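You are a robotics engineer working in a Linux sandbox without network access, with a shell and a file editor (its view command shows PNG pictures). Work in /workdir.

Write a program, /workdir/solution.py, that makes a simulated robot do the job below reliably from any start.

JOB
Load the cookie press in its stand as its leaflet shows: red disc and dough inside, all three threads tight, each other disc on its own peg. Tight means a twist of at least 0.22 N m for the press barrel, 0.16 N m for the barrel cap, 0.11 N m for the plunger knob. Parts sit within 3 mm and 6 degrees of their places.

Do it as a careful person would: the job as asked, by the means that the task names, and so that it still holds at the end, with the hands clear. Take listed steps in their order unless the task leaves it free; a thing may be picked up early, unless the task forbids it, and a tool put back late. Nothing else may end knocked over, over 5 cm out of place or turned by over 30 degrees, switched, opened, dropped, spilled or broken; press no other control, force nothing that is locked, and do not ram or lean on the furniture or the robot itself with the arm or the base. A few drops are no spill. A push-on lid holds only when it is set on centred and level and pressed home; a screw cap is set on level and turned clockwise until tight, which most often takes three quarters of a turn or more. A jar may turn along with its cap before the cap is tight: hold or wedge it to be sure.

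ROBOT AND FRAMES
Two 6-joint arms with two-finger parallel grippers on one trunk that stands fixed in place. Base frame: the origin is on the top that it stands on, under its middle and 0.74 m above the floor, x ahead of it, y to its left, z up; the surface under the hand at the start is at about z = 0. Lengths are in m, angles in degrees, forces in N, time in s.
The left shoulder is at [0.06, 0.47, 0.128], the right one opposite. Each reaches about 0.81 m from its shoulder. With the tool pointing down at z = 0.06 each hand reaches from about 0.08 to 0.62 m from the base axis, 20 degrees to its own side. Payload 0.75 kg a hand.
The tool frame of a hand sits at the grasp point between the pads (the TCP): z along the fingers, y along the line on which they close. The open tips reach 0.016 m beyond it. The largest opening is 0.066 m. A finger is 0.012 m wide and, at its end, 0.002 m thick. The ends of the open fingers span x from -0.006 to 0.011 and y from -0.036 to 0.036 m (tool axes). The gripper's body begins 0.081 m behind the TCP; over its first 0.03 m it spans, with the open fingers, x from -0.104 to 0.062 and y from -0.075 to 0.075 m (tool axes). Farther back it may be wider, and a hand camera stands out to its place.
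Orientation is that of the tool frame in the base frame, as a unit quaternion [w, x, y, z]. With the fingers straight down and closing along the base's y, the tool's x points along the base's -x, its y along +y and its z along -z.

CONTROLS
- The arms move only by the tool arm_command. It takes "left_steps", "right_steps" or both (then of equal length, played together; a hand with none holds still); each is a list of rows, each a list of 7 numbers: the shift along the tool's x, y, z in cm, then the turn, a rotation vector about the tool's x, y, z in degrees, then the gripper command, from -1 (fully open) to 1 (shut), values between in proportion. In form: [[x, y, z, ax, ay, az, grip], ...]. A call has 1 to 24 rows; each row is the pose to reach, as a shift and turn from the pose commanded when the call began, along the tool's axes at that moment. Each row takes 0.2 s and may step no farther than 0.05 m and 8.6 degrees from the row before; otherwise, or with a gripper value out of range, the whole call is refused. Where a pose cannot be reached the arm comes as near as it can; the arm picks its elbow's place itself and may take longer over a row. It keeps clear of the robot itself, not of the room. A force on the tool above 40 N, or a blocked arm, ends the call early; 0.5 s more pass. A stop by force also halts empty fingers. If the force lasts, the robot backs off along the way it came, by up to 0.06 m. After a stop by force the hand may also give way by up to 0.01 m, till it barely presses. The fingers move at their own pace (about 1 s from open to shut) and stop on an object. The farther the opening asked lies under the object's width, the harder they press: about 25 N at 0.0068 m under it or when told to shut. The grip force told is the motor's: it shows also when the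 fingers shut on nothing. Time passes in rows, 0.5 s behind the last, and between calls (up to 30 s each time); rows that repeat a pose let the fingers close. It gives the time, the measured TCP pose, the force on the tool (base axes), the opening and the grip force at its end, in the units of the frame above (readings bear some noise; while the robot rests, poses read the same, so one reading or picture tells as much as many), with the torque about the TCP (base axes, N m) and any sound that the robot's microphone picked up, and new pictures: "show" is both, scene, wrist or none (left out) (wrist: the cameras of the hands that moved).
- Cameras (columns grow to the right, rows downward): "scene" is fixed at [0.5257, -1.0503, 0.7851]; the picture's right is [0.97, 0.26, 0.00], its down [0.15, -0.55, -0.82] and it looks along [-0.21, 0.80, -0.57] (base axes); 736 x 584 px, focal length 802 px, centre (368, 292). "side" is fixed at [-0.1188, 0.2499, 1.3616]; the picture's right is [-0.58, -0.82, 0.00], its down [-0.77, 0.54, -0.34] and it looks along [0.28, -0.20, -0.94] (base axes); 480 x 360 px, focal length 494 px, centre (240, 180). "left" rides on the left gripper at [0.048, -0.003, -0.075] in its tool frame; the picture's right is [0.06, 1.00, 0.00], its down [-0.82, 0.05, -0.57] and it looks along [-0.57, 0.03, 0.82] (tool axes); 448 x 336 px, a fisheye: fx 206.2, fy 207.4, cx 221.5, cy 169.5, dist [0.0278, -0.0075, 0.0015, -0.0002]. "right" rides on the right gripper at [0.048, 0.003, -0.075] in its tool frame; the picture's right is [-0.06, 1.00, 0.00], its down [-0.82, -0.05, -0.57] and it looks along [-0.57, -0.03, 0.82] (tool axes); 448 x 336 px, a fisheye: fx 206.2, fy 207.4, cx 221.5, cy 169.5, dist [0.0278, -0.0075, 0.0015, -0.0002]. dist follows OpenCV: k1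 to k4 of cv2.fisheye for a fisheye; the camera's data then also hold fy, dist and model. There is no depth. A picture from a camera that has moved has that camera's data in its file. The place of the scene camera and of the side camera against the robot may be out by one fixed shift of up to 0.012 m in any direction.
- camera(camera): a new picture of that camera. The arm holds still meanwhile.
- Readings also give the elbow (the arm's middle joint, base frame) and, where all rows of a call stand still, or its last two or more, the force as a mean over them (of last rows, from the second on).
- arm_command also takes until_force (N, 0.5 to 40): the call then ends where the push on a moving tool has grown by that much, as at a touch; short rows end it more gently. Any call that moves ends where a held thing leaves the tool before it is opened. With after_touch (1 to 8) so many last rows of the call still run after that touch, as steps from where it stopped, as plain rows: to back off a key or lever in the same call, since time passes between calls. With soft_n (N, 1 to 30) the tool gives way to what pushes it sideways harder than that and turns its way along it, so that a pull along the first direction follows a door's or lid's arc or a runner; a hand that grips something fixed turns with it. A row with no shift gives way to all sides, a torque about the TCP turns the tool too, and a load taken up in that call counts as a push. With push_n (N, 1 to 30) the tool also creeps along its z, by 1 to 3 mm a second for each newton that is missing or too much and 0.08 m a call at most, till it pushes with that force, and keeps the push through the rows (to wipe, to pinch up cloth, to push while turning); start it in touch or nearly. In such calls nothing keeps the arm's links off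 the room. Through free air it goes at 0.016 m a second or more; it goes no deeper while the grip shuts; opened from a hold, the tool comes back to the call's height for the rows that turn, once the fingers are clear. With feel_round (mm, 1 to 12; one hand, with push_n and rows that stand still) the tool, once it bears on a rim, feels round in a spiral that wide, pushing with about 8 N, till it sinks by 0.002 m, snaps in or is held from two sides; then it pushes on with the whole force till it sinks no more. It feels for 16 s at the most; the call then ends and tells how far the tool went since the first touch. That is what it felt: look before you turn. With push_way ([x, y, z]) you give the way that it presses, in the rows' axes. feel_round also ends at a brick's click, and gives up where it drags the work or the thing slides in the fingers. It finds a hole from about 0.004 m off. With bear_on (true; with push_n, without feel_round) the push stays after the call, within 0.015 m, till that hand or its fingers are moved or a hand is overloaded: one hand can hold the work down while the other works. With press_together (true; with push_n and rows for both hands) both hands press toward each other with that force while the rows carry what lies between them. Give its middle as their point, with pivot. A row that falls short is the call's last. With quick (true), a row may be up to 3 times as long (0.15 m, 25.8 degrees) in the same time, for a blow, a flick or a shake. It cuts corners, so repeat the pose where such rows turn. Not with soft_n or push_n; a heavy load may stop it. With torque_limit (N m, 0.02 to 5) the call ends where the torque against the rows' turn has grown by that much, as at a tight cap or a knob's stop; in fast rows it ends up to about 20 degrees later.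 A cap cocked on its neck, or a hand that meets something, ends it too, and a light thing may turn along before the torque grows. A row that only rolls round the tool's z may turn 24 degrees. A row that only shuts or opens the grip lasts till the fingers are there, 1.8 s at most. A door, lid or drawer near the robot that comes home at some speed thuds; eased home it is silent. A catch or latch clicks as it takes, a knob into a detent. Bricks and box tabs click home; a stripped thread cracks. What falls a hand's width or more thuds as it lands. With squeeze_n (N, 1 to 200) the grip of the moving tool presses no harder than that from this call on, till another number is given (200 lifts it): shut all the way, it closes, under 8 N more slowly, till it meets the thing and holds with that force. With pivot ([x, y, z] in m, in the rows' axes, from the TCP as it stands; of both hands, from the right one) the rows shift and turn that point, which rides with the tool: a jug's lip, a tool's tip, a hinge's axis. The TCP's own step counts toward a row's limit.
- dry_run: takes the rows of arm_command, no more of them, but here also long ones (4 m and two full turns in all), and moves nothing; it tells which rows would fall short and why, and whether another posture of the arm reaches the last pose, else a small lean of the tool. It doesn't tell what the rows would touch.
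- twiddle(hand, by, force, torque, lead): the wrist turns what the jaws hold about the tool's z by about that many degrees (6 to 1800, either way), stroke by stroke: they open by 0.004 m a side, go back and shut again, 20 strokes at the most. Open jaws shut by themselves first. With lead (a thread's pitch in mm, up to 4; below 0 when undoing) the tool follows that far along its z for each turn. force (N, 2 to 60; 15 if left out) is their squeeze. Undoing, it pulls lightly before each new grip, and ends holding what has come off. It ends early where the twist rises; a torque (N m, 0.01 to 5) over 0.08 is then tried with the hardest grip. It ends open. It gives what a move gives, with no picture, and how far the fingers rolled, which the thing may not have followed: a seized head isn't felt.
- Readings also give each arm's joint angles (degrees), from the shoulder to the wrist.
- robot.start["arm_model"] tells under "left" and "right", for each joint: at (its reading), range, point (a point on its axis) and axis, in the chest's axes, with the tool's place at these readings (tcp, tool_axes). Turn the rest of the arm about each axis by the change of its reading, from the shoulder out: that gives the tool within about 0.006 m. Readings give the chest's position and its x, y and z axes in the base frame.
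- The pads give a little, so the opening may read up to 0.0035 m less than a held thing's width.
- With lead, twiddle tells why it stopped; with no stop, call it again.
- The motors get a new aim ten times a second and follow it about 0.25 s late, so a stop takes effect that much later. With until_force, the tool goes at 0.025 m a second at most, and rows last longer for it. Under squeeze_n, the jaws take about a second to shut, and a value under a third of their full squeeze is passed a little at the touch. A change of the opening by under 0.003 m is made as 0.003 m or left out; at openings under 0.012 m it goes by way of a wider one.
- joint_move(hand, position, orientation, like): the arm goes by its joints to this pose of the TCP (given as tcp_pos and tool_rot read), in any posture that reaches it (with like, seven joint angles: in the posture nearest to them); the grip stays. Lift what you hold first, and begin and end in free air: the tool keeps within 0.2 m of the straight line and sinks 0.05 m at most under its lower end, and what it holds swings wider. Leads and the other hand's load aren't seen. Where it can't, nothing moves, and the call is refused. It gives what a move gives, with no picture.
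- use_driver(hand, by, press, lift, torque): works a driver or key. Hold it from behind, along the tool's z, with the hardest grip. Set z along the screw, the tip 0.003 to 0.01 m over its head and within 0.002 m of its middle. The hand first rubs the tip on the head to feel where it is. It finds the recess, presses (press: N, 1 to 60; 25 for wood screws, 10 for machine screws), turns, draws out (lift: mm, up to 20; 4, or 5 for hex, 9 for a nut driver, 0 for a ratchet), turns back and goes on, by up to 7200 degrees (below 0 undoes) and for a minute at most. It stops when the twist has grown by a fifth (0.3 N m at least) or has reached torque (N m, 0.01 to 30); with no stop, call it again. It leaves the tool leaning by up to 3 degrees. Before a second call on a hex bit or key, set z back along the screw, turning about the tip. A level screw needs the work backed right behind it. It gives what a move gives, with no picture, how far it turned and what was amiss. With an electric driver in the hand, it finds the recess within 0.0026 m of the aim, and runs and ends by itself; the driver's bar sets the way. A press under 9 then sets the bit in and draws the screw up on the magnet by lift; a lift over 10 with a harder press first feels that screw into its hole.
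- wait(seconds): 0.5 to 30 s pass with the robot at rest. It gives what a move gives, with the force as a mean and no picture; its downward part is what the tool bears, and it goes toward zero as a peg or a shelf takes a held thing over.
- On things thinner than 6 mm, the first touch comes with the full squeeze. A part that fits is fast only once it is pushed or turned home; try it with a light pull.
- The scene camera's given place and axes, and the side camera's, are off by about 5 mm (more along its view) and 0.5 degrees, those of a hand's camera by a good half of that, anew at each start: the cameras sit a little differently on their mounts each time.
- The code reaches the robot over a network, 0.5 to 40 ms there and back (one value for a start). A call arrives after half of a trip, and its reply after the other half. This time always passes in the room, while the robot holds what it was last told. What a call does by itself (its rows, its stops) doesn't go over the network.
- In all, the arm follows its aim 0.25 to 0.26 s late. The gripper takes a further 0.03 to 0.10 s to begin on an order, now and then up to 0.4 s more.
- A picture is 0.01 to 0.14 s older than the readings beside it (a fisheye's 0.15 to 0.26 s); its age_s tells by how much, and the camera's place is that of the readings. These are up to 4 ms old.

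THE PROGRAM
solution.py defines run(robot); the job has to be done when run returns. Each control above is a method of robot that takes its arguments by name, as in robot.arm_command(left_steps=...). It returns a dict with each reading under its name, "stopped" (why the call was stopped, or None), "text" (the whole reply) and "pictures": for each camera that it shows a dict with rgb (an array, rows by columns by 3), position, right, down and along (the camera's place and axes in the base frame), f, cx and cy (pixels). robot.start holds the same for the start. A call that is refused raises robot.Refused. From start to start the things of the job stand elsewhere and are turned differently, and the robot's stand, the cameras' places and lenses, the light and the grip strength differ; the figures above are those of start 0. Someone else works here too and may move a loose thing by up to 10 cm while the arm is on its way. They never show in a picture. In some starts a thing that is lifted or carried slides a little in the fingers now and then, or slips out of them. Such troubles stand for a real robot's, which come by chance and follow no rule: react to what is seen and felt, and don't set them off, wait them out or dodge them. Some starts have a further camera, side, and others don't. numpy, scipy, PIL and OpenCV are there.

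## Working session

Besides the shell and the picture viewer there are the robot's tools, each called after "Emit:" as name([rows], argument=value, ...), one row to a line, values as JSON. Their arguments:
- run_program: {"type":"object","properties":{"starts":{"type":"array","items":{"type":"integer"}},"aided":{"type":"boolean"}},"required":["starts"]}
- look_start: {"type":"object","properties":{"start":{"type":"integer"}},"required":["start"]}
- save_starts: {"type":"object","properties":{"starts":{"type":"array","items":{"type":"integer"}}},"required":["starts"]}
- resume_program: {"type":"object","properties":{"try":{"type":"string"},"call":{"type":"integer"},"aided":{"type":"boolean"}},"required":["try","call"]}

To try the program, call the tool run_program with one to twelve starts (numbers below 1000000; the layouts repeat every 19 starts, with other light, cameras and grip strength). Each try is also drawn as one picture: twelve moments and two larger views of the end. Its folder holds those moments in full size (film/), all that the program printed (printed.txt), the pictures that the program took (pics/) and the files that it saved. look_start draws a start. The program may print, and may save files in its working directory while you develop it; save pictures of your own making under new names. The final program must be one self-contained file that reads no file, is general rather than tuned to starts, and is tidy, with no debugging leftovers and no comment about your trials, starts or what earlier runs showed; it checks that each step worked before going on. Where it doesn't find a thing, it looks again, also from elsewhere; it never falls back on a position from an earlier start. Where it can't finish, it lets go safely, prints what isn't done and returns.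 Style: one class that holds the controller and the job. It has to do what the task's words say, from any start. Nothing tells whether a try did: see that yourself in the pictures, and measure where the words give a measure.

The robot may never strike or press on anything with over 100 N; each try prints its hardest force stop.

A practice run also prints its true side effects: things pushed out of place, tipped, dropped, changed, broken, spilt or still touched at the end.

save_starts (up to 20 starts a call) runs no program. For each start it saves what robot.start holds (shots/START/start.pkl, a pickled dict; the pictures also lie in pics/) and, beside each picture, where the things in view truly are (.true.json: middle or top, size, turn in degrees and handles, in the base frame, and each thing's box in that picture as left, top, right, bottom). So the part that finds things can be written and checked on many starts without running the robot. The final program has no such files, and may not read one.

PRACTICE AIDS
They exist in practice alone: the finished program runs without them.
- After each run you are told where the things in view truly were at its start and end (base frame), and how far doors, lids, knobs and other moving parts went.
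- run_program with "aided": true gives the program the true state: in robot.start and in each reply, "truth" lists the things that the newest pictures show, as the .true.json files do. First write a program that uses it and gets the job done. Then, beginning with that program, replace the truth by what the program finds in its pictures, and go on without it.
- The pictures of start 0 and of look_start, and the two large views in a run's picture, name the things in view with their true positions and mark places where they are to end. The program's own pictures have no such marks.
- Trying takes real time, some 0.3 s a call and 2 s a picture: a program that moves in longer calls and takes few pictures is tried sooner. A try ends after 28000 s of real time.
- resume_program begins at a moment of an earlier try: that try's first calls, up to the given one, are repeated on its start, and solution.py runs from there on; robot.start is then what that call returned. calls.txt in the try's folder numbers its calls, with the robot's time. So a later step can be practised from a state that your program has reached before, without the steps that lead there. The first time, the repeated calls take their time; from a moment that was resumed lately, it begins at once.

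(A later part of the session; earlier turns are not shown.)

```bash
cd /workdir && cat src/f_screw.py src/g_job.py src/z_run.py && cat devbase.py x2.py e5.py e14.py
```

```text
    # ------------------------------------------------------------ screwing

    def sweeps(self, arm, name):
        """For a hand that turns a part: each lean with its postures in clockwise order, None where there is none."""
        frame = pose(self.places[name][:3, 3])
        for lean in np.array([0, 12, 22, 35]) * DEG:
            grasp = grasp_frame(THREADS[name].grip, lean, TURNING_PAD)
            spins = self.bearing(arm, frame[:3, 3]) + np.arange(160, -161, -10) * DEG
            tools = [frame @ on_table(0, 0, spin) @ inverse(grasp) for spin in spins]
            postures = [self.solve(arm, tool) if self.solve(arm, shifted(tool, 0.045 * UP)) is not None else None for tool in tools]
            postures = [q if q is not None and abs(q[4]) > 20 * DEG
                        and self.clearance(arm, [q], ["arm", *self.placed], OPENING)[0] > 0.01 else None for q in postures]
            yield lean, postures

    def holds(self, arm, name):
        """The ways in which a hand can come in from the side and hold a thread's base."""
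        thread = THREADS[name]
        frame = on_table(*self.places[name][:2, 3])
        for lean, aside, climb in product(thread.leans, np.arange(-75, 76, 15) * DEG, (0.01, 0.035)):
            yaw = self.bearing(arm, frame[:3, 3]) + aside
            tool = frame @ on_table(0, 0, yaw + np.pi * (lean < 0)) @ inverse(grasp_frame(thread.height, lean * DEG, thread.pad))
            back = turn_z(yaw) @ (-0.06, 0, climb)
            path = [self.solve(arm, shifted(tool, share * back)) for share in (0, 0.5, 1)]
            if all(q is not None for q in path) and np.ptp(path, axis=0).max() < 45 * DEG:
                room = self.clearance(arm, path, ["arm", thread.base, "red", "dough"], PARTS[thread.base].opening, True).min()
                cost = 0.5 * abs(path[0][3]) + 6 * max(20 * DEG - abs(path[0][4]), 0) + 150 * max(0.012 - room, 0) + 20 * climb
                if room > 0.001:
                    yield SimpleNamespace(arm=arm, tool=tool, back=back, q=path[0], cost=cost)

    def choose_screwing(self, name):
        """The holding hand's way in, and the turning hand's first posture and stroke beside it."""
        best = SimpleNamespace(cost=np.inf)
        for arm in self.arms:
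            holds = list(self.holds(self.other(arm), name))
            for lean, postures in self.sweeps(arm, name):
                spheres = [None if q is None else self.spheres(arm, q, OPENING) for q in postures]
                for hold in holds:
                    others = self.spheres(hold.arm, hold.q, PARTS[THREADS[name].base].opening)
                    first = None
                    for k, own in enumerate(spheres):
                        if own is None or (length(own[:, None, :3] - others[:, :3]) - own[:, 3:] - others[:, 3]).min() < 0.01:
                            first = None
                        elif first is None or np.abs(postures[k] - postures[k - 1]).max() > 25 * DEG:
                            first = k
                        elif k - first > 4 and (cost := hold.cost + 4 * lean + 25 / (k - first)) < best.cost:
                            best = SimpleNamespace(cost=cost, arm=arm, hold=hold, q=postures[first], stroke=(k - first) * 10 * DEG)
        if np.isinf(best.cost):
            raise Trouble(f"the hands cannot get at the {name} part together")
        return best

    def wind_up(self, arm, name, path, pushing):
        """Turn on step by step till the wrist feels the twist that is wanted.

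        A stop on torque is of no use here: the hand runs past it and comes back, which loosens the thread.
        """
        thread = THREADS[name]
        twists = [0] * thread.readings
        for q in path:
            self.follow(arm, [q], free=False)
            twists.append(self.reply[arm.name + "_wrist_torque"][2])
            if np.mean(twists[-thread.readings:]) > (RUNNING_TORQUE if pushing else thread.torque):
                return True
        return False

    def stroke(self, arm, holder, name, tool, angle, manner):
        """Grip a part and turn it clockwise: "run" it down briskly, "wind" it up, or "push" on it while winding.

        Returns whether the twist ended the stroke.
        """
        thread = THREADS[name]
        pitch = (PARTS[name].seat - thread.seat) / thread.turns / (2 * np.pi)
        if self.sink(arm, tool) > 0.004:
            raise Trouble(f"the fingers do not get round the {name} part")
        self.set_fingers(arm, 0)
        before = self.tool(arm)
        self.press(arm, 0.002)
        self.set_fingers(holder, 0)
        for hand, part in ((arm, name), (holder, thread.base)):
            if abs(hand.gap - PARTS[part].width + 0.001) > 0.004:
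                raise Trouble(f"the {hand.name} hand does not hold the {part} part")
        axis, path = apply(before, (0, 0, TURNING_PAD[2])), [self.joints(arm)]
        for turned in np.linspace(0, angle, 2 + int(angle / ((7 if manner == "run" else 4) * DEG)))[1:]:
            push = np.interp(turned / DEG, (0, 30, 100), (0, 0.01, 0.023)) if manner == "push" else 0
            goal = shifted(about(axis, -turned * UP) @ before, -(0.002 + pitch * turned + push) * UP)
            q = self.solve(arm, goal, path[-1], bend=0.5 * LEAST_BEND)
            if q is None or np.abs(q - path[-1]).max() > 25 * DEG:
                break
            path.append(q)
        if manner == "run":
            ended = "torque" in (self.follow(arm, path[1:], free=False, torque_limit=RUNNING_TORQUE) or "")
        else:
            ended = self.wind_up(arm, name, path[1:], manner == "push")
        turned = (heading(before[:3, 1]) - heading(self.tool(arm)[:3, 1]) + 10 * DEG) % (2 * np.pi) - 10 * DEG
        self.turns[name] += turned / (2 * np.pi)
        self.set_fingers(holder, PARTS[thread.base].opening)
        self.set_fingers(arm, OPENING)
        return ended

    def screw(self, name):
        """Bring one hand in to hold a thread's base while the other turns the part tight."""
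        thread, mark = THREADS[name], "barrel" if name == "barrel" else "cap"
        plan = self.choose_screwing(name)
        arm, holder = plan.arm, plan.hold.arm
        self.park(arm)
        self.set_fingers(arm, OPENING)
        self.set_fingers(holder, PARTS[thread.base].opening)
        planned = self.places[name][:3, 3].copy()
        view = self.view_stand(holder, np.array([WELL_X, 0, thread.height]), (30, 15, 45, 0))
        shift = np.r_[self.sight_placed(view, mark) - planned[:2], 0]
        if length(shift) > 0.008:
            raise Trouble(f"the {mark} part has moved")
        hold = shifted(plan.hold.tool, shift)
        self.travel(holder, self.solve(holder, shifted(hold, plan.hold.back)))
        try:
            for share in (0.7, 0):
                self.settle(holder, shifted(hold, share * plan.hold.back), back=0.2 * plan.hold.back)
            grasp = inverse(self.forward(arm, plan.q)) @ pose(planned)
            twisted = self.turn_tight(arm, holder, name, mark, plan.q, grasp, plan.stroke)
        finally:
            self.set_fingers(holder, PARTS[thread.base].opening)
            self.set_fingers(arm, OPENING)
            self.lift(arm, 0.03)
            self.glide(holder, shifted(hold, plan.hold.back), 0.01, free=False)
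        self.places[name] = self.home(name, thread.seat)
        self.tight.append(name)
        self.withdraw()
        stands_high = not self.is_seated(arm, name) and self.places[name][2, 3] - self.stand[2, 3] > thread.seat + 0.0045
        if stands_high or not twisted:
            self.tight.remove(name)
            self.placed.remove(name)
            self.turns[name] = 0.0
            raise Trouble(f"the {name} part turns without its thread")

    def turn_tight(self, arm, holder, name, mark, q, grasp, angle):
        """Run a part down its thread stroke by stroke, and wind it up when it is near its seat; False if no twist is felt.

        The plunger's thin rod slips in the holding hand before the knob is tight, so the knob gets
        two more strokes with a growing push: then the dough holds the plunger's head as well.
        """
        thread, part = THREADS[name], PARTS[name]
        low = part.height - thread.grip + 0.012
        self.travel(arm, self.solve(arm, shifted(pose(self.places[name][:3, 3]) @ inverse(grasp), (low + 0.012) * UP), q, bend=0.5 * LEAST_BEND))
        manners = ["run", "wind"] + ["push"] * 2 * (name == "knob")
        for _ in range(3 + len(manners) + int(max(thread.turns - self.turns[name], 0) * 2 * np.pi / angle)):
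            left = (thread.turns - self.turns[name]) * 2 * np.pi
            if manners[0] == "run" and left < 30 * DEG:
                del manners[0]
            axis = self.sight_placed(self.without(self.look(arm), [name] if name != mark else []), mark)
            foot = np.interp(self.turns[name], (0, thread.turns), (part.seat, thread.seat))
            self.places[name] = on_table(*axis, z=self.stand[2, 3] + foot)
            tool = self.places[name] @ inverse(grasp)
            self.settle(arm, shifted(tool, low * UP), 0.0007 if name == "cap" else 0.0012)
            wanted = left - 12 * DEG if manners[0] == "run" else 100 * DEG
            if self.stroke(arm, holder, name, tool, min(angle, wanted), manners[0]) or manners[0] == "push":
                del manners[0]
            self.lift(arm, low + 0.012 - self.miss(arm, tool)[2])
            if not manners:
                return True
            self.swing(arm, self.solve(arm, shifted(tool, (low + 0.012) * UP), q, bend=0.5 * LEAST_BEND))
        return False

    # ------------------------------------------------------------ the job

    def put(self, name):
        """Take a part, bring it to its place and see that it sits there."""
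        if name in self.lost or name not in self.places:
            arm = min(self.arms, key=lambda each: length(self.tool(each)[:3, 3] - self.places.get(name, self.stand)[:3, 3]))
            last = self.places.get(name)
            if last is not None and self.on_stand(last):
                if self.is_seated(arm, name):
                    return self.placed.append(name)
                self.places[name] = last
            self.search(arm, name)
        arm = self.take(name)
        self.insert(arm)
        if name == "red" and not self.is_seated(arm, "ring"):
            self.lose(name)
            self.placed.remove("ring")
            self.reject("ring")
        if not self.is_seated(arm, name):
            self.reject(name)
        self.placed.append(name)

    def reject(self, name):
        """A part has to be put in again, and looked for first unless it was seen beside its seat."""
        if np.allclose(self.places[name], self.home(name, PARTS[name].seat)):
            self.lose(name)
        raise Trouble(f"the {name} part does not sit in its place")

    def withdraw(self):
        """Free both hands and draw them back, the higher one first."""
        for arm in self.arms:
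            if arm.held:
                self.set_down(arm)
            self.set_fingers(arm, OPENING)
        for arm in sorted(self.arms, key=lambda each: -self.tool(each)[2, 3]):
            with suppress(Trouble):
                self.park(arm)

    def attempt(self, step):
        """Do a step, and after trouble withdraw and begin it again."""
        for number in range(1, ATTEMPTS + 1):
            try:
                if number > 1:
                    self.withdraw()
                return step()
            except (Trouble, self.robot.Refused) as trouble:
                if number == ATTEMPTS:
                    raise
                print(f"Trying again: {trouble}.")

    def steps_left(self):
        """What the leaflet still asks for, in its order."""
        return [(verb, name) for name in PARTS for verb, done in (("put", self.placed), ("screw", self.tight))
                if name not in done and (verb == "put" or name in THREADS)]

    def advance(self):
        verb, name = self.steps_left()[0]
        (self.put if verb == "put" else self.screw)(name)

    def load_press(self):
        self.attempt(self.calibrate)
        self.attempt(self.survey)
        for _ in range(2 * len(PARTS)):
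            if self.steps_left():
                self.attempt(self.advance)

    def work(self):
        """Do the job; whatever comes of it, end with empty hands that are out of the way."""
        try:
            self.load_press()
        except (Trouble, self.robot.Refused) as trouble:
            print(f"Giving up: {trouble}.")
        with suppress(Trouble, self.robot.Refused):
            self.withdraw()
        undone = [f"{verb} the {name} part" for verb, name in self.steps_left()]
        print(f"Not done: {', '.join(undone)}." if undone else "The cookie press is loaded.")


def run(robot):
    CookiePressLoader(robot).work()
import pickle, time, traceback, copy, sys
np.set_printoptions(suppress=True, linewidth=200, precision=2)
class Spy:
    """logs calls"""
    def __init__(s, robot):
        s._r=robot; s.start=robot.start; s.Refused=robot.Refused; s.n=0; s.log=[]; s.truth={}
        for t in robot.start.get('truth') or []: s.truth[t['name']]=t
    def __getattr__(s, name):
        f=getattr(s._r,name)
        def g(**k):
            try: o=f(**k)
            except s.Refused as e:
                print('REFUSED',name,e,{a:np.round(b,3).tolist() for a,b in k.items() if a in('position','like')}); raise
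            s.n+=1
            for t in o.get('truth') or []: s.truth[t['name']]=t
            s.log.append((s.n,name,k,{a:b for a,b in o.items() if a not in('pictures','truth')}))
            extra=[l for l in o['text'].split('\n') if not l.startswith(('t:','left_','right_','chest','taken')) and 'joints allow' not in l]
            if extra and name!='dry_run': print(f'   [{s.n} {name} t={o.get("t")}]',' | '.join(extra)[:400])
            return o
        return g
class Dev(CookiePressLoader):
    def __init__(s, robot):
        s.views=[]
        super().__init__(Spy(robot))
    def look(s, arm, *a, **k):
        v=super().look(arm,*a,**k); v.n=s.robot.n; v.held=arm.held; v.grasp=arm.grasp; v.gap=arm.gap
        d=dict(vars(v)); d['arm']=arm.name; d['rgb']=np.clip(v.rgb,0,255).astype(np.uint8); d['free']=v.free.astype(np.uint8); d['truth']=dict(s.robot.truth); d['stand']=s.stand; d['places']=dict(s.places); d['t']=s.reply['t']
        s.views.append(d)
        return v
    def dump(s):
        import gzip
        with gzip.open('dev.pkl.gz','wb',compresslevel=1) as f: pickle.dump(dict(views=s.views,log=s.robot.log,start={k:v for k,v in s.robot.start.items() if k!='pictures'},arms=s.arms),f)
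    def checkpoint(s,tag):
        d={k:v for k,v in vars(s).items() if k not in('robot','views')}
        for a in s.arms: a.view=None
        pickle.dump((d,s.robot.n,s.robot.truth),open(f'ck_{tag}.pkl','wb')); print(f'== checkpoint {tag} call {s.robot.n} t={s.reply["t"]}')
    @classmethod
    def restore(cls,robot,path):
        s=cls.__new__(cls); d,n,truth=pickle.load(open(path,'rb')); vars(s).update(d); s.robot=Spy(robot); s.robot.n=n; s.robot.truth=truth; s.views=[]
        return s
    NAMES=dict(stand='press stand',ring='nose ring',barrel='press barrel',dough='chilled dough log',plunger='press plunger',cap='barrel cap',knob='plunger knob',leaflet='press leaflet',red='red disc',blue='blue disc',green='green disc',yellow='yellow disc',saucer='white saucer',drainer='ribbed drainer')
    def true(s,name): return s.robot.truth.get(s.NAMES[name])
    def true_frame(s,name):
        t=s.true(name)
        if t is None: return None
        R=turn_z(t['yaw']*DEG)@turn_y(t['tilt']*DEG) if t['tilt']>45 else turn_z(t['yaw']*DEG)
        return pose(np.array(t['centre'])-R[:,2]*PARTS[name].height/2,R)
    def cheat(s):
        for n in PARTS:
            f=s.true_frame(n)
            if f is not None: s.places[n]=f
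        t=s.true('leaflet')
        if t: s.leaflet=on_table(t['centre'][0],t['centre'][1],(t['yaw']+90)*DEG)@on_table(-0.0965,0)
    def tell(s,*names,cam='scene'):
        s.robot.camera(camera=cam)
        for n in names:
            t=s.true(n); print('   truth',n,{k:v for k,v in t.items() if k not in('name','box','size')})
    def say(s,arm,tag=''):
        r=s.reply; T=s.tool(arm)
        print(f'{tag} [{s.robot.n}] t={r["t"]} tcp {(T[:3,3]*1000).round(1)} z-axis {(T[:2,2]/DEG).round(1)} F {r[arm.name+"_wrist_force"]} M {r[arm.name+"_wrist_torque"]} gap {arm.gap*1000:.1f} gf {r[arm.name+"_gripper_force"]} stop {r["stopped"]}')

_fit=fit; FITLOG=[]
def fit(views,shape,frame,doubt,*a,**k):
    r=_fit(views,shape,frame,doubt,*a,**k); FITLOG.append(r); return r
def lastfits(n=2): return ' '.join(f'{r.share:.2f}/{r.visible:.0f}' for r in FITLOG[-n:])
class Job(Dev):
    def rel(s,name):
        t,st=s.true(name),s.true('stand')
        if not t or not st: return None
        F=on_table(*st['centre'][:2],st['yaw']*DEG); p=apply(inverse(F),t['centre'])[:2]-PEGS.get(name,(WELL_X,0))
        return f"{name} {(p*1000).round(1)} z{t['foot_top_z'][0]*1000:.0f} t{t['tilt']} y{t['yaw']:.0f}"
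    def report(s,*names):
        s.robot.camera(camera='scene'); print('  TRUTH',' | '.join(str(s.rel(n)) for n in names or s.placed))
    def err(s,name,F):
        t,st=s.true(name),s.true('stand')
        if not t or F is None: return None
        return ((middle(name,F)-t['centre'])*1000).round(1)
    def sight(s,view,name,doubt):
        r=super().sight(view,name,doubt); s.views[-1]['tag']=name; s.views[-1]['seen']=r
        print(f'   [{s.robot.n}] sight',name,lastfits(),'err',s.err(name,r),'tilt',None if r is None else round(tilt(r)/DEG,1)); return r
    def sight_held(s,arm):
        g=arm.grasp; r=super().sight_held(arm); n=arm.held; s.views[-1]['tag']='held'; s.views[-1]['seen']=s.places[n]; t=s.true(n)
        print(f'   [{s.robot.n}] held',n,lastfits(),'change',((apply(arm.grasp,PARTS[n].grip*UP)-apply(g,PARTS[n].grip*UP))*1000).round(1),round(length(arm.grasp[:3,2]-g[:3,2])/DEG,1),'err',s.err(n,s.places[n]),'foot',round(s.places[n][2,3]*1000,1),'tilt',round(tilt(s.places[n])/DEG,1),t and t['tilt'],'F',s.reply[arm.name+'_wrist_force']); return r
    def track_stand(s,view):
        r=super().track_stand(view); st=s.true('stand')
        print(f'   [{s.robot.n}] stand',r,lastfits(2),'err',((s.stand[:3,3]-[*st['centre'][:2],0])*1000).round(1),round(wrapped(heading(s.stand[:,0])-st['yaw']*DEG)/DEG,1)); return r
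    def choose_grasp(s,name,frame,homeward=True):
        p=super().choose_grasp(name,frame,homeward)
        if sys._getframe(1).f_code.co_name=='take': print(' plan',name,round(p.cost,2),*(() if np.isinf(p.cost) else (p.arm.name,'lean',round(np.arctan2(-p.grasp[0,2],-p.grasp[2,2])/DEG))))
        return p
    def choose_screwing(s,name):
        p=super().choose_screwing(name); print(' plan screw',name,round(p.cost,2),p.arm.name,'lean',round(180-tilt(s.forward(p.arm,p.q))/DEG),'stroke',round(p.stroke/DEG),'holder',(p.hold.q/DEG).round(),'lean',round(180-tilt(p.hold.tool)/DEG)); return p
    def stroke(s,arm,holder,name,tool,angle,winding):
        t=s.turns[name]; r=super().stroke(arm,holder,name,tool,angle,winding); x=s.robot.log[-3][3]; print(f'   [{s.robot.n}] stroke',round((s.turns[name]-t)*360),r,'wind',winding,'Fz',x[arm.name+'_wrist_force'][2],'Mz',x[arm.name+'_wrist_torque'][2],'gf',x[arm.name+'_gripper_force'],x[holder.name+'_gripper_force'],end=''); s.report(name,THREADS[name].base); return r
    def wind_up(s,arm,name,path,p):
        k=len(s.robot.log); r=super().wind_up(arm,name,path,p); L=[x[3] for x in s.robot.log[k:]]
        print('   wind',name,r,'M',[round(100*x[arm.name+'_wrist_torque'][2]) for x in L],'H',[round(-100*x[s.other(arm).name+'_wrist_torque'][2]) for x in L[-5:]],'F',[round(x[arm.name+'_wrist_force'][2]) for x in L[::3]]); return r
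    def survey(s,*a):
        r=super().survey(*a); print(' survey missing',r,' '.join(f'{n}:{length(s.err(n,F)):.0f}' for n,F in s.places.items() if s.true(n))); return r
    def put(c,n):
        super().put(n); c.report(); c.checkpoint(n)
    def screw(c,n):
        super().screw(n); c.report(); c.checkpoint(n+'_tight')
    def sight_rod(s,arm):
        b=s.places['plunger'][:3,3].copy(); r=super().sight_rod(arm); print(f'   [{s.robot.n}] rod',lastfits(1),((r-b)*1e3).round(1),'err',s.err('plunger',s.places['plunger'])); return r
    def stand_has_moved(s,arm):
        r=super().stand_has_moved(arm); print(f'   [{s.robot.n}] moved?',r,lastfits(1),((best_supported(FITLOG[-2:]).pose-s.stand)[:3,3]*1e3).round(1)); return r
    def barrel_has_caught(s,arm):
        r=super().barrel_has_caught(arm); print(f'   [{s.robot.n}] caught?',r,lastfits(3),[float(round((f.pose[2,3]-s.stand[2,3])*1e3,1)) for f in FITLOG[-3:]],s.rel('barrel')); return r
    def shows_seated(s,v,name):
        F=s.places[name]; r=super().shows_seated(v,name); x=''; s.views[-1]['tag']=name; s.views[-1]['seen']=s.places[name]
        if name in('red','dough'): x=s.rel(name)
        else: x=' '.join(f"{f.share:.2f}/{f.visible:.0f}{((f.pose-F)[:3,3]*1e3).round(1)}t{tilt(f.pose)/DEG:.1f}" for f in (max(FITLOG[-4:-2],key=lambda e:e.support),max(FITLOG[-2:],key=lambda e:e.support)))
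        print(f'   [{s.robot.n}] seated?',name,r,x); return r
    def search_stand(s,arm):
        print(f'   [{s.robot.n}] search_stand'); super().search_stand(arm); print('   found',lastfits(2))
    def load_press(c):
        if not c.arms[1].calibrated: c.attempt(c.calibrate); c.checkpoint('cal')
        if not c.places: c.attempt(c.survey); c.checkpoint('survey')
        for _ in range(20):
            if c.steps_left(): c.attempt(c.advance)
def drive(c):
    t0=time.time(); out=sys.stdout; sys.stdout=open('log.txt','w',buffering=1)
    try: c.work(); c.report()
    except Exception: traceback.print_exc(file=sys.stdout,chain=False); c.checkpoint('fail')
    sys.stdout.close(); sys.stdout=out; c.dump(); L=open('log.txt').read().split('\n')
    print('\n'.join([l[:150] for l in L if l.startswith(('Trying','Giving','Not done','The cookie','REFUSED'))][:12]+[l[:400] for l in L[-2:-1]]))
    print('real',round(time.time()-t0),'calls',c.robot.n,'t',c.reply['t'])
def run(robot):
    drive(Job(robot))
class Job(Job):
    def sight_foot(s,arm):
        r=super().sight_foot(arm); s.robot.camera(camera='scene'); t,g=s.true(arm.held),s.true('ring')
        if arm.held in('red','barrel','ring'): print('   FOOT',arm.held,round(r*1e3,1),'true',t['foot_top_z'],'tilt',t['tilt'],'rel',((np.array(t['centre'])-g['centre'])*1e3).round(),'ring',g['foot_top_z'][0],g['tilt'])
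        return r
    def steps_left(s): return [x for x in super().steps_left() if x in(('put','ring'),('put','red'),('put','barrel'))]
def run(robot):
    drive(Job(robot))
```

```bash
cd /workdir && cat src/c_motion.py
```

```text
class CookiePressLoader:
    """Drives both arms through the job."""

    def __init__(self, robot):
        self.robot = robot
        self.arms = [self.describe_arm(name, robot.start) for name in ("left", "right")]
        self.reply = None
        self.note(robot.start)
        self.stand = None
        self.leaflet = None
        self.places = {}
        self.placed = []
        self.tight = []
        self.turns = dict.fromkeys(THREADS, 0.0)
        self.lost = set()
        self.trays = []
        self.rails = np.zeros(2)
        self.barrel_end_known = False

    # ------------------------------------------------------------ kinematics
    # Joint angles here are true ones: the readings plus the offsets that calibration finds.

    @staticmethod
    def describe_arm(name, start):
        model = start["arm_model"][name]
        points = np.array(model["point"])
        upper = points[3] - points[1]
        side = np.sign(points[1][1])
        sign = np.where([1, 0, 0, 1, 0, 1], np.sign(model["axis"][0][2]), 1)
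        return SimpleNamespace(
            name=name, side=side, sign=sign, shoulder=points[1] + np.round(start["chest position"], 3),
            upper=length(upper), crank=np.arccos(upper[2] / length(upper)) - model["at"][1] * DEG,
            fore=length(points[5] - points[3]), hand=length(model["tcp"] - points[5]),
            limits=np.sort(np.array(model["range"])[JOINTS] * DEG * sign[:, None], axis=1),
            offsets=np.zeros(6), mount=np.zeros(6), calibrated=False, learnt_lag=np.zeros((2, 6)),
            read=None, aim=None, gap=OPENING, grip=-1.0, held=None, grasp=None, view=None)

    @staticmethod
    def chain(arm, q):
        """The elbow, the wrist and the tool's pose."""
        swing = turn_z(q[0])
        elbow = arm.shoulder + arm.upper * (swing @ turn_y(q[1] + arm.crank))[:, 2]
        fore = swing @ turn_y(q[1] + q[2])
        wrist = elbow + arm.fore * fore[:, 2]
        axes = fore @ turn_z(q[3]) @ turn_y(q[4]) @ turn_z(q[5])
        return elbow, wrist, pose(wrist + arm.hand * axes[:, 2], axes)

    def forward(self, arm, q):
        return self.chain(arm, q)[2]

    @staticmethod
    def reach(arm, bend=LEAST_BEND):
        return np.sqrt(arm.upper ** 2 + arm.fore ** 2 + 2 * arm.upper * arm.fore * np.cos(bend))

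    @staticmethod
    def wrist_joints(arm, wrist):
        """The first three joint angles that put the wrist at a point within reach."""
        way = wrist - arm.shoulder
        bend = np.arccos(np.clip((way @ way - arm.upper ** 2 - arm.fore ** 2) / (2 * arm.upper * arm.fore), -1, 1))
        lean = np.arctan2(length(way[:2]), way[2]) - np.arctan2(arm.fore * np.sin(bend), arm.upper + arm.fore * np.cos(bend))
        return np.array([heading(way), lean - arm.crank, bend + arm.crank])

    def solve(self, arm, tool, near=None, bend=LEAST_BEND):
        """Joint angles for a tool pose, in the posture nearest to `near`; None if there are none."""
        wrist = tool[:3, 3] - arm.hand * tool[:3, 2]
        if length(wrist - arm.shoulder) > self.reach(arm, bend) + 1e-9:
            return None
        first = self.wrist_joints(arm, wrist)
        rest = (turn_z(first[0]) @ turn_y(first[1] + first[2])).T @ tool[:3, :3]
        roll, pitch, spin = heading(rest[:, 2]), np.arccos(np.clip(rest[2, 2], -1, 1)), np.arctan2(rest[2, 1], -rest[2, 0])
        postures = [np.r_[first, roll, pitch, spin], np.r_[first, wrapped(roll + np.pi), -pitch, wrapped(spin + np.pi)]]
        near = np.zeros(6) if near is None else near
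        q = min(postures, key=lambda each: abs(each[3] - near[3]))
        return q if (np.abs(q - arm.offsets - arm.limits.mean(1)) < np.ptp(arm.limits, axis=1) / 2 - 2 * DEG).all() else None

    def lag(self, arm, q):
        """How far weight and friction leave each joint from its aim, after a falling and a rising move."""
        def height(q):
            elbow, wrist, tool = self.chain(arm, q)
            return 0.3 * elbow[2] + 0.2 * wrist[2] + 0.5 * tool[2, 3]

        levers = np.array([height(q) - height(q + 1e-4 * e) for e in np.eye(6)]) / 1e-4
        return BARE_LAG + LOAD_LAG * levers + arm.learnt_lag

    def joints(self, arm):
        return arm.read + arm.offsets

    def tool(self, arm):
        return self.forward(arm, self.joints(arm))

    def other(self, arm):
        return self.arms[arm is self.arms[0]]

    # ------------------------------------------------------------ talking to the robot

    def note(self, reply):
        """Take in a reply's readings; the tool's position sharpens the rounded joint angles."""
        self.reply = reply
        for arm in self.arms:
            q = np.array(reply[arm.name + "_joint angles"])[JOINTS] * DEG * arm.sign
            at = self.forward(arm, q)[:3, 3]
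            slopes = np.stack([(self.forward(arm, q + 1e-5 * e)[:3, 3] - at) / 1e-5 for e in np.eye(6)], axis=1)
            arm.read = q + slopes.T @ np.linalg.solve(slopes @ slopes.T + 0.02 * np.eye(3), reply[arm.name + "_tcp_pos"] - at)
            arm.gap = reply[arm.name + "_finger_gap"]
            if arm.aim is None:
                arm.aim = arm.read - self.lag(arm, arm.read).mean(0)
        for arm in self.arms:
            if arm.held and arm.gap < 0.6 * PARTS[arm.held].width:
                name, arm.held = arm.held, None
                self.lose(name)
                raise Trouble(f"the {name} part slipped from the fingers")
            if arm.held:
                self.places[arm.held] = self.tool(arm) @ arm.grasp

    def lose(self, name):
        """Note that a part has to be looked for, first on the table under its last place."""
        self.lost.add(name)
        self.places[name] = on_table(*self.places[name][:2, 3])

    def send(self, arm, aims, **options):
        """Play joint aims, in the readings' terms, as rows. Returns why they ended early, or None."""
        fine = [arm.aim]
        for q in aims:
            step = as_nudge(inverse(self.forward(arm, fine[-1])) @ self.forward(arm, q))
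            fine.extend(np.linspace(fine[-1], q, 2 + int(max(length(step[:3]) / 0.04, length(step[3:]) / (7.5 * DEG))))[1:])
        for first in range(1, len(fine), 24):
            batch = fine[first:first + 24]
            origin = inverse(self.forward(arm, arm.aim))
            steps = [as_nudge(origin @ self.forward(arm, q)) for q in batch]
            rows = [[*(100 * step[:3]).tolist(), *(step[3:] / DEG).tolist(), arm.grip] for step in steps]
            reply = self.robot.arm_command(**{arm.name + "_steps": rows}, **options)
            ended = reply["stopped"] or ("out of reach" if "out of reach" in reply["text"] else None)
            arm.aim = None if ended else batch[-1]
            self.note(reply)
            if ended:
                return ended
        return None

    def follow(self, arm, path, free=True, **options):
        """Move through true joint angles, aiming each joint ahead by its friction.

        In free air the friction is learnt from where the joints come to rest.
        """
        aims, aim, at, rising = [], arm.aim, arm.read, np.full(6, -1)
        for q in path:
            q = q - arm.offsets
            moves = np.abs(q - at) > np.array([0.025, 0.025, 0.04, 0.08, 0.06, 0.25]) * DEG
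            rising = np.where(moves, q > at, rising)
            aim = np.where(moves, q - self.lag(arm, q)[rising, np.arange(6)], aim)
            at = np.where(moves, q, at)
            aims.append(aim)
        ended = self.send(arm, aims + aims[-1:], **options)
        if free and ended:
            raise Trouble(f"the {arm.name} arm was stopped: {ended}")
        if free:
            joints = np.flatnonzero(rising >= 0)
            arm.learnt_lag[rising[joints], joints] += 0.8 * (arm.read - at)[joints]
            arm.learnt_lag = np.clip(arm.learnt_lag, -1.5 * DEG, 1.5 * DEG)
        return ended

    def straight(self, arm, q, goal, step=0.02):
        """Joint angles along a straight line of the tool from `q` to a pose; None if out of reach."""
        start = self.forward(arm, q)
        way = as_nudge(inverse(start) @ goal)
        count = int(np.ceil(max(length(way[:3]) / step, length(way[3:]) / (5 * DEG), 1)))
        path = [q]
        for k in range(1, count + 1):
            path.append(self.solve(arm, start @ nudge(way * k / count), path[-1], bend=0.5 * LEAST_BEND))
            if path[-1] is None or np.abs(path[-1] - path[-2]).max() > 25 * DEG:
                return None
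        return path[1:]

    def glide(self, arm, goal, step=0.02, free=True):
        path = self.straight(arm, self.joints(arm), goal, step)
        if path is None:
            raise Trouble(f"the {arm.name} arm cannot reach {goal[:3, 3].round(3)}")
        return self.follow(arm, path, free)

    def miss(self, arm, goal, point=(0, 0, 0)):
        """Where a point that rides with the tool is, against where it would be at the goal."""
        return apply(self.tool(arm), point) - apply(goal, point)

    def settle(self, arm, goal, within=0.0007, point=(0, 0, 0), back=0.012 * UP):
        """Bring a point of the tool to rest at its goal; its height counts less.

        Small corrections make the joints stick and jump, so each new try backs off and comes in again.
        """
        for attempt in range(6):
            path = [self.joints(arm)]
            if attempt or (self.miss(arm, goal) @ back < 0.5 * back @ back):
                path += self.straight(arm, path[0], shifted(goal, back)) or []
                path.append(path[-1])
            approach = self.straight(arm, path[-1], goal, 0.005)
            if approach is None:
                raise Trouble(f"the {arm.name} arm cannot reach {goal[:3, 3].round(3)}")
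            self.follow(arm, path[1:] + approach)
            if length(self.miss(arm, goal, point) * (1, 1, 0.3)) < within * (1 + 0.15 * attempt):
                break

    def press(self, arm, depth):
        """Aim lower by `depth`, whatever the tool is touching."""
        q = self.joints(arm)
        lower = self.solve(arm, shifted(self.tool(arm), -depth * UP), q, bend=0)
        self.send(arm, [arm.aim + (0 if lower is None else lower - q)] * 2)

    def sink(self, arm, goal, step=0.005):
        """Go down to a pose, and press on a little if the tool stays high. Returns how high it stays."""
        if self.miss(arm, goal)[2] > 0.004:
            self.glide(arm, goal, step, free=False)
        for _ in range(3):
            if 0.001 < self.miss(arm, goal)[2] < 0.008:
                self.press(arm, min(self.miss(arm, goal)[2], 0.002))
        return self.miss(arm, goal)[2]

    def swing(self, arm, q, splits=2):
        """Go to joint angles by the joints; this also tells exactly where the arm is aimed."""
        if q is None:
            raise Trouble(f"the {arm.name} arm's goal is out of its reach")
        arm.learnt_lag[:] = 0
        aim = q - arm.offsets - self.lag(arm, q)[(q > self.joints(arm)).astype(int), np.arange(6)]
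        tool = self.forward(arm, aim)
        try:
            reply = self.robot.joint_move(
                hand=arm.name, position=tool[:3, 3].tolist(),
                orientation=np.roll(Rotation.from_matrix(tool[:3, :3]).as_quat(), 1).tolist(),
                like=np.insert(aim * arm.sign / DEG, 2, 0).tolist())
        except self.robot.Refused:
            if splits:
                for stop in ((self.joints(arm) + q) / 2, q):
                    self.swing(arm, stop, splits - 1)
            else:
                self.follow(arm, [q])
            return
        arm.aim = None
        self.note(reply)
        if reply["stopped"] or np.abs(self.joints(arm) - q).max() > 20 * DEG:
            raise Trouble(f"the {arm.name} arm did not arrive: {reply['stopped']}")
        arm.aim = aim

    def set_fingers(self, arm, gap, squeeze=200):
        arm.grip = float(np.clip(1 - 2 * gap / OPENING, -1, 1))
        return self.send(arm, [arm.aim] * 4, squeeze_n=squeeze)

    # ------------------------------------------------------------ keeping clear

    def spheres(self, arm, q, gap=None):
        """Spheres that cover the arm, the hand and what it holds."""
        elbow, wrist, tool = self.chain(arm, q)
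        finger = FINGER_SPHERES + (0, (arm.gap if gap is None else gap) / 2, 0, 0)
        local = [BODY_SPHERES, np.stack([finger, finger * (1, -1, 1, 1)], axis=1).reshape(-1, 4)]
        if arm.held:
            part = PARTS[arm.held]
            heights = np.linspace(0.008, part.height - 0.008, 1 + int(part.height / 0.025))
            rim = circle(part.radius - 0.008, 0, None, count=8).points
            points = apply(arm.grasp, (rim + heights[:, None, None] * UP).reshape(-1, 3))
            local.append(np.c_[points, np.full(len(points), 0.009)])
        local = np.vstack(local)
        corner = arm.shoulder + arm.upper * (turn_z(q[0]) @ turn_y(q[1]))[:, 2]
        return np.vstack([np.r_[corner, 0.02], np.c_[np.linspace(elbow, wrist, 8)[:-1], np.full(7, 0.04)],
                          np.c_[apply(tool, local[:, :3]), local[:, 3]]])

    def clearance(self, arm, path, ignore=(), gap=None, landing=False):
        """For each posture of a path, the least distance of the arm from the room and the robot.

        When `landing`, the fingertips and what they hold may come down to the table or the stand.
        """
        own = np.array([self.spheres(arm, q, gap) for q in path])
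        excused = 0.02 * landing * (own[..., 3] < 0.01)
        points, other = own[..., :3], self.other(arm)

        def from_box(frame, half, top):
            local = apply(inverse(frame), points)
            return length(np.maximum(np.abs(local) - (*half, top), 0))

        def from_post(centre, radius, top):
            return np.hypot(np.maximum(length(points[..., :2] - centre[:2]) - radius, 0), np.maximum(points[..., 2] - top, 0))

        rooms = [points[..., 2] + excused, ROOM[0] - points[..., 0], ROOM[1] - points[..., 1]]
        for each in self.arms:
            rooms += [from_post(each.shoulder, 0.105, 0.015), from_post(each.shoulder, 0.07, 0.15)]
        balls = MAST_SPHERES if "arm" in ignore else np.vstack([MAST_SPHERES, self.spheres(other, self.joints(other))])
        rooms.append((length(points[:, :, None] - balls[:, :3]) - balls[:, 3]).min(-1))
        ahead, aside, up = np.moveaxis(apply(inverse(on_table(0.42, 0) if self.leaflet is None else self.leaflet), points), -1, 0)
        before = (up * LEAFLET_DEPTH - ahead * LEAFLET_HEIGHT) / np.hypot(LEAFLET_DEPTH, LEAFLET_HEIGHT)
        beside = 0 if self.leaflet is None else np.maximum(np.abs(aside) - LEAFLET_HALF_WIDTH, 0)
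        rooms.append(np.hypot(np.maximum(np.maximum(before, up - LEAFLET_HEIGHT), 0), beside))
        rooms.append(np.maximum(points[..., 1] - TABLE[0, 1] + 0.04, points[..., 2] - 0.16))
        if not self.places:
            rooms.append(points[..., 2] - 0.09)
        if self.stand is not None and "stand" not in ignore:
            rooms.append(from_box(self.stand, STAND_HALF, STAND_TOP) + excused)
            rooms += [from_post(apply(self.stand, (*peg, 0)), BOSS_RADIUS, PEG_TOP)
                      for name, peg in PEGS.items() if name not in ignore]
        for name, frame in self.places.items():
            if name not in ignore and name != arm.held:
                part = PARTS[name]
                local = apply(inverse(frame), points)
                beyond = np.abs(local[..., 2] - part.height / 2) - part.height / 2
                rooms.append(np.hypot(np.maximum(length(local[..., :2]) - part.radius, 0), np.maximum(beyond, 0)))
        return (np.min(rooms, axis=0) - own[..., 3]).min(1)

    def raised(self, arm, q, rise, tuck=0.0):
        """A posture with the wrist higher by `rise`, and drawn in by `tuck` (below 0: out) or as far as that needs."""
        way = self.chain(arm, q)[1] - arm.shoulder + rise * UP
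        out = min(length(way[:2]) - tuck, np.sqrt(max(self.reach(arm) ** 2 - way[2] ** 2, 0)))
        first = self.wrist_joints(arm, arm.shoulder + turn_z(q[0]) @ (max(out, 0.15), 0, way[2]))
        pitch = q[4] + (q[1] + q[2] - first[1] - first[2]) * np.cos(q[3])
        return np.r_[first, q[3], np.clip(pitch, *(arm.limits[4] + (6 * DEG, -6 * DEG))), q[5]]

    def travel(self, arm, goal, margin=0.025):
        """Go to a posture: up, across and down, as low as keeps clear of everything.

        Loose parts may have been moved, so a long way leads over the tallest of them.
        """
        if goal is None:
            raise Trouble(f"the {arm.name} arm's goal is out of its reach")
        start = self.joints(arm)
        first, last = (self.forward(arm, q)[:3, 3] for q in (start, goal))
        heights = first[2], last[2]
        tops = [frame[2, 3] + PARTS[name].height * frame[2, 2] + 0.03 * np.sin(tilt(frame)) + 0.015
                for name, frame in self.places.items() if name != arm.held and not self.on_stand(frame)]
        floor = max(tops, default=0) if length((last - first)[:2]) > 0.05 else 0
        ends = np.minimum(self.clearance(arm, [start, goal]) - 0.004, margin)
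        best, route = -np.inf, None
        for tuck, level in [(t, z) for t in (0, 0.08, -0.05) for z in (0.0, 0.09, 0.13, 0.17, 0.21, 0.25, 0.3, 0.35)]:
            up, down = ([self.raised(arm, q, max(level - z, 0) * share, tuck * share ** (2 if tuck > 0 else 1))
                         for share in np.linspace(0, 1, 2 + int((max(level - z, 0) + 2 * abs(tuck)) / 0.025))]
                        for q, z in zip((start, goal), heights))
            across = np.linspace(up[-1], down[-1], 3 + int(length(up[-1] - down[-1]) / (4 * DEG)))
            travelled = np.array([self.forward(arm, q)[:3, 3] for q in across])
            wanted = np.minimum(np.minimum(ends[0] + 0.3 * length(travelled - first), ends[1] + 0.3 * length(travelled - last)), margin)
            lowest = min((self.spheres(arm, q) @ (0, 0, 1, -1)).min() for q in across)
            spare = min((self.clearance(arm, across) - wanted).min(), self.clearance(arm, up).min() - ends[0],
                        self.clearance(arm, down).min() - ends[1], 0.1 * (lowest - floor))
            if spare > best:
                best, route = spare, (up, down)
            if spare >= 0:
                break
        if best < -0.6 * margin:
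            raise Trouble(f"the {arm.name} arm has no clear way")
        up, down = route
        if np.abs(up[-1] - start).max() > DEG:
            self.follow(arm, up[1:])
        parts = 1 + int(abs(down[-1][0] - up[-1][0]) / (60 * DEG))
        for q in np.linspace(up[-1], down[-1], parts + 1)[1:]:
            self.swing(arm, q)
        if np.abs(down[-1] - goal).max() > DEG:
            self.follow(arm, down[-2::-1])

    def park(self, arm):
        """Draw an arm back to its own side of the table."""
        q = self.solve(arm, pose(arm.shoulder + (0.22, -0.06 * arm.side, 0.14), pointing(-15 * DEG * arm.side)))
        if np.abs(q - self.joints(arm)).max() > 5 * DEG:
            self.travel(arm, q)
```

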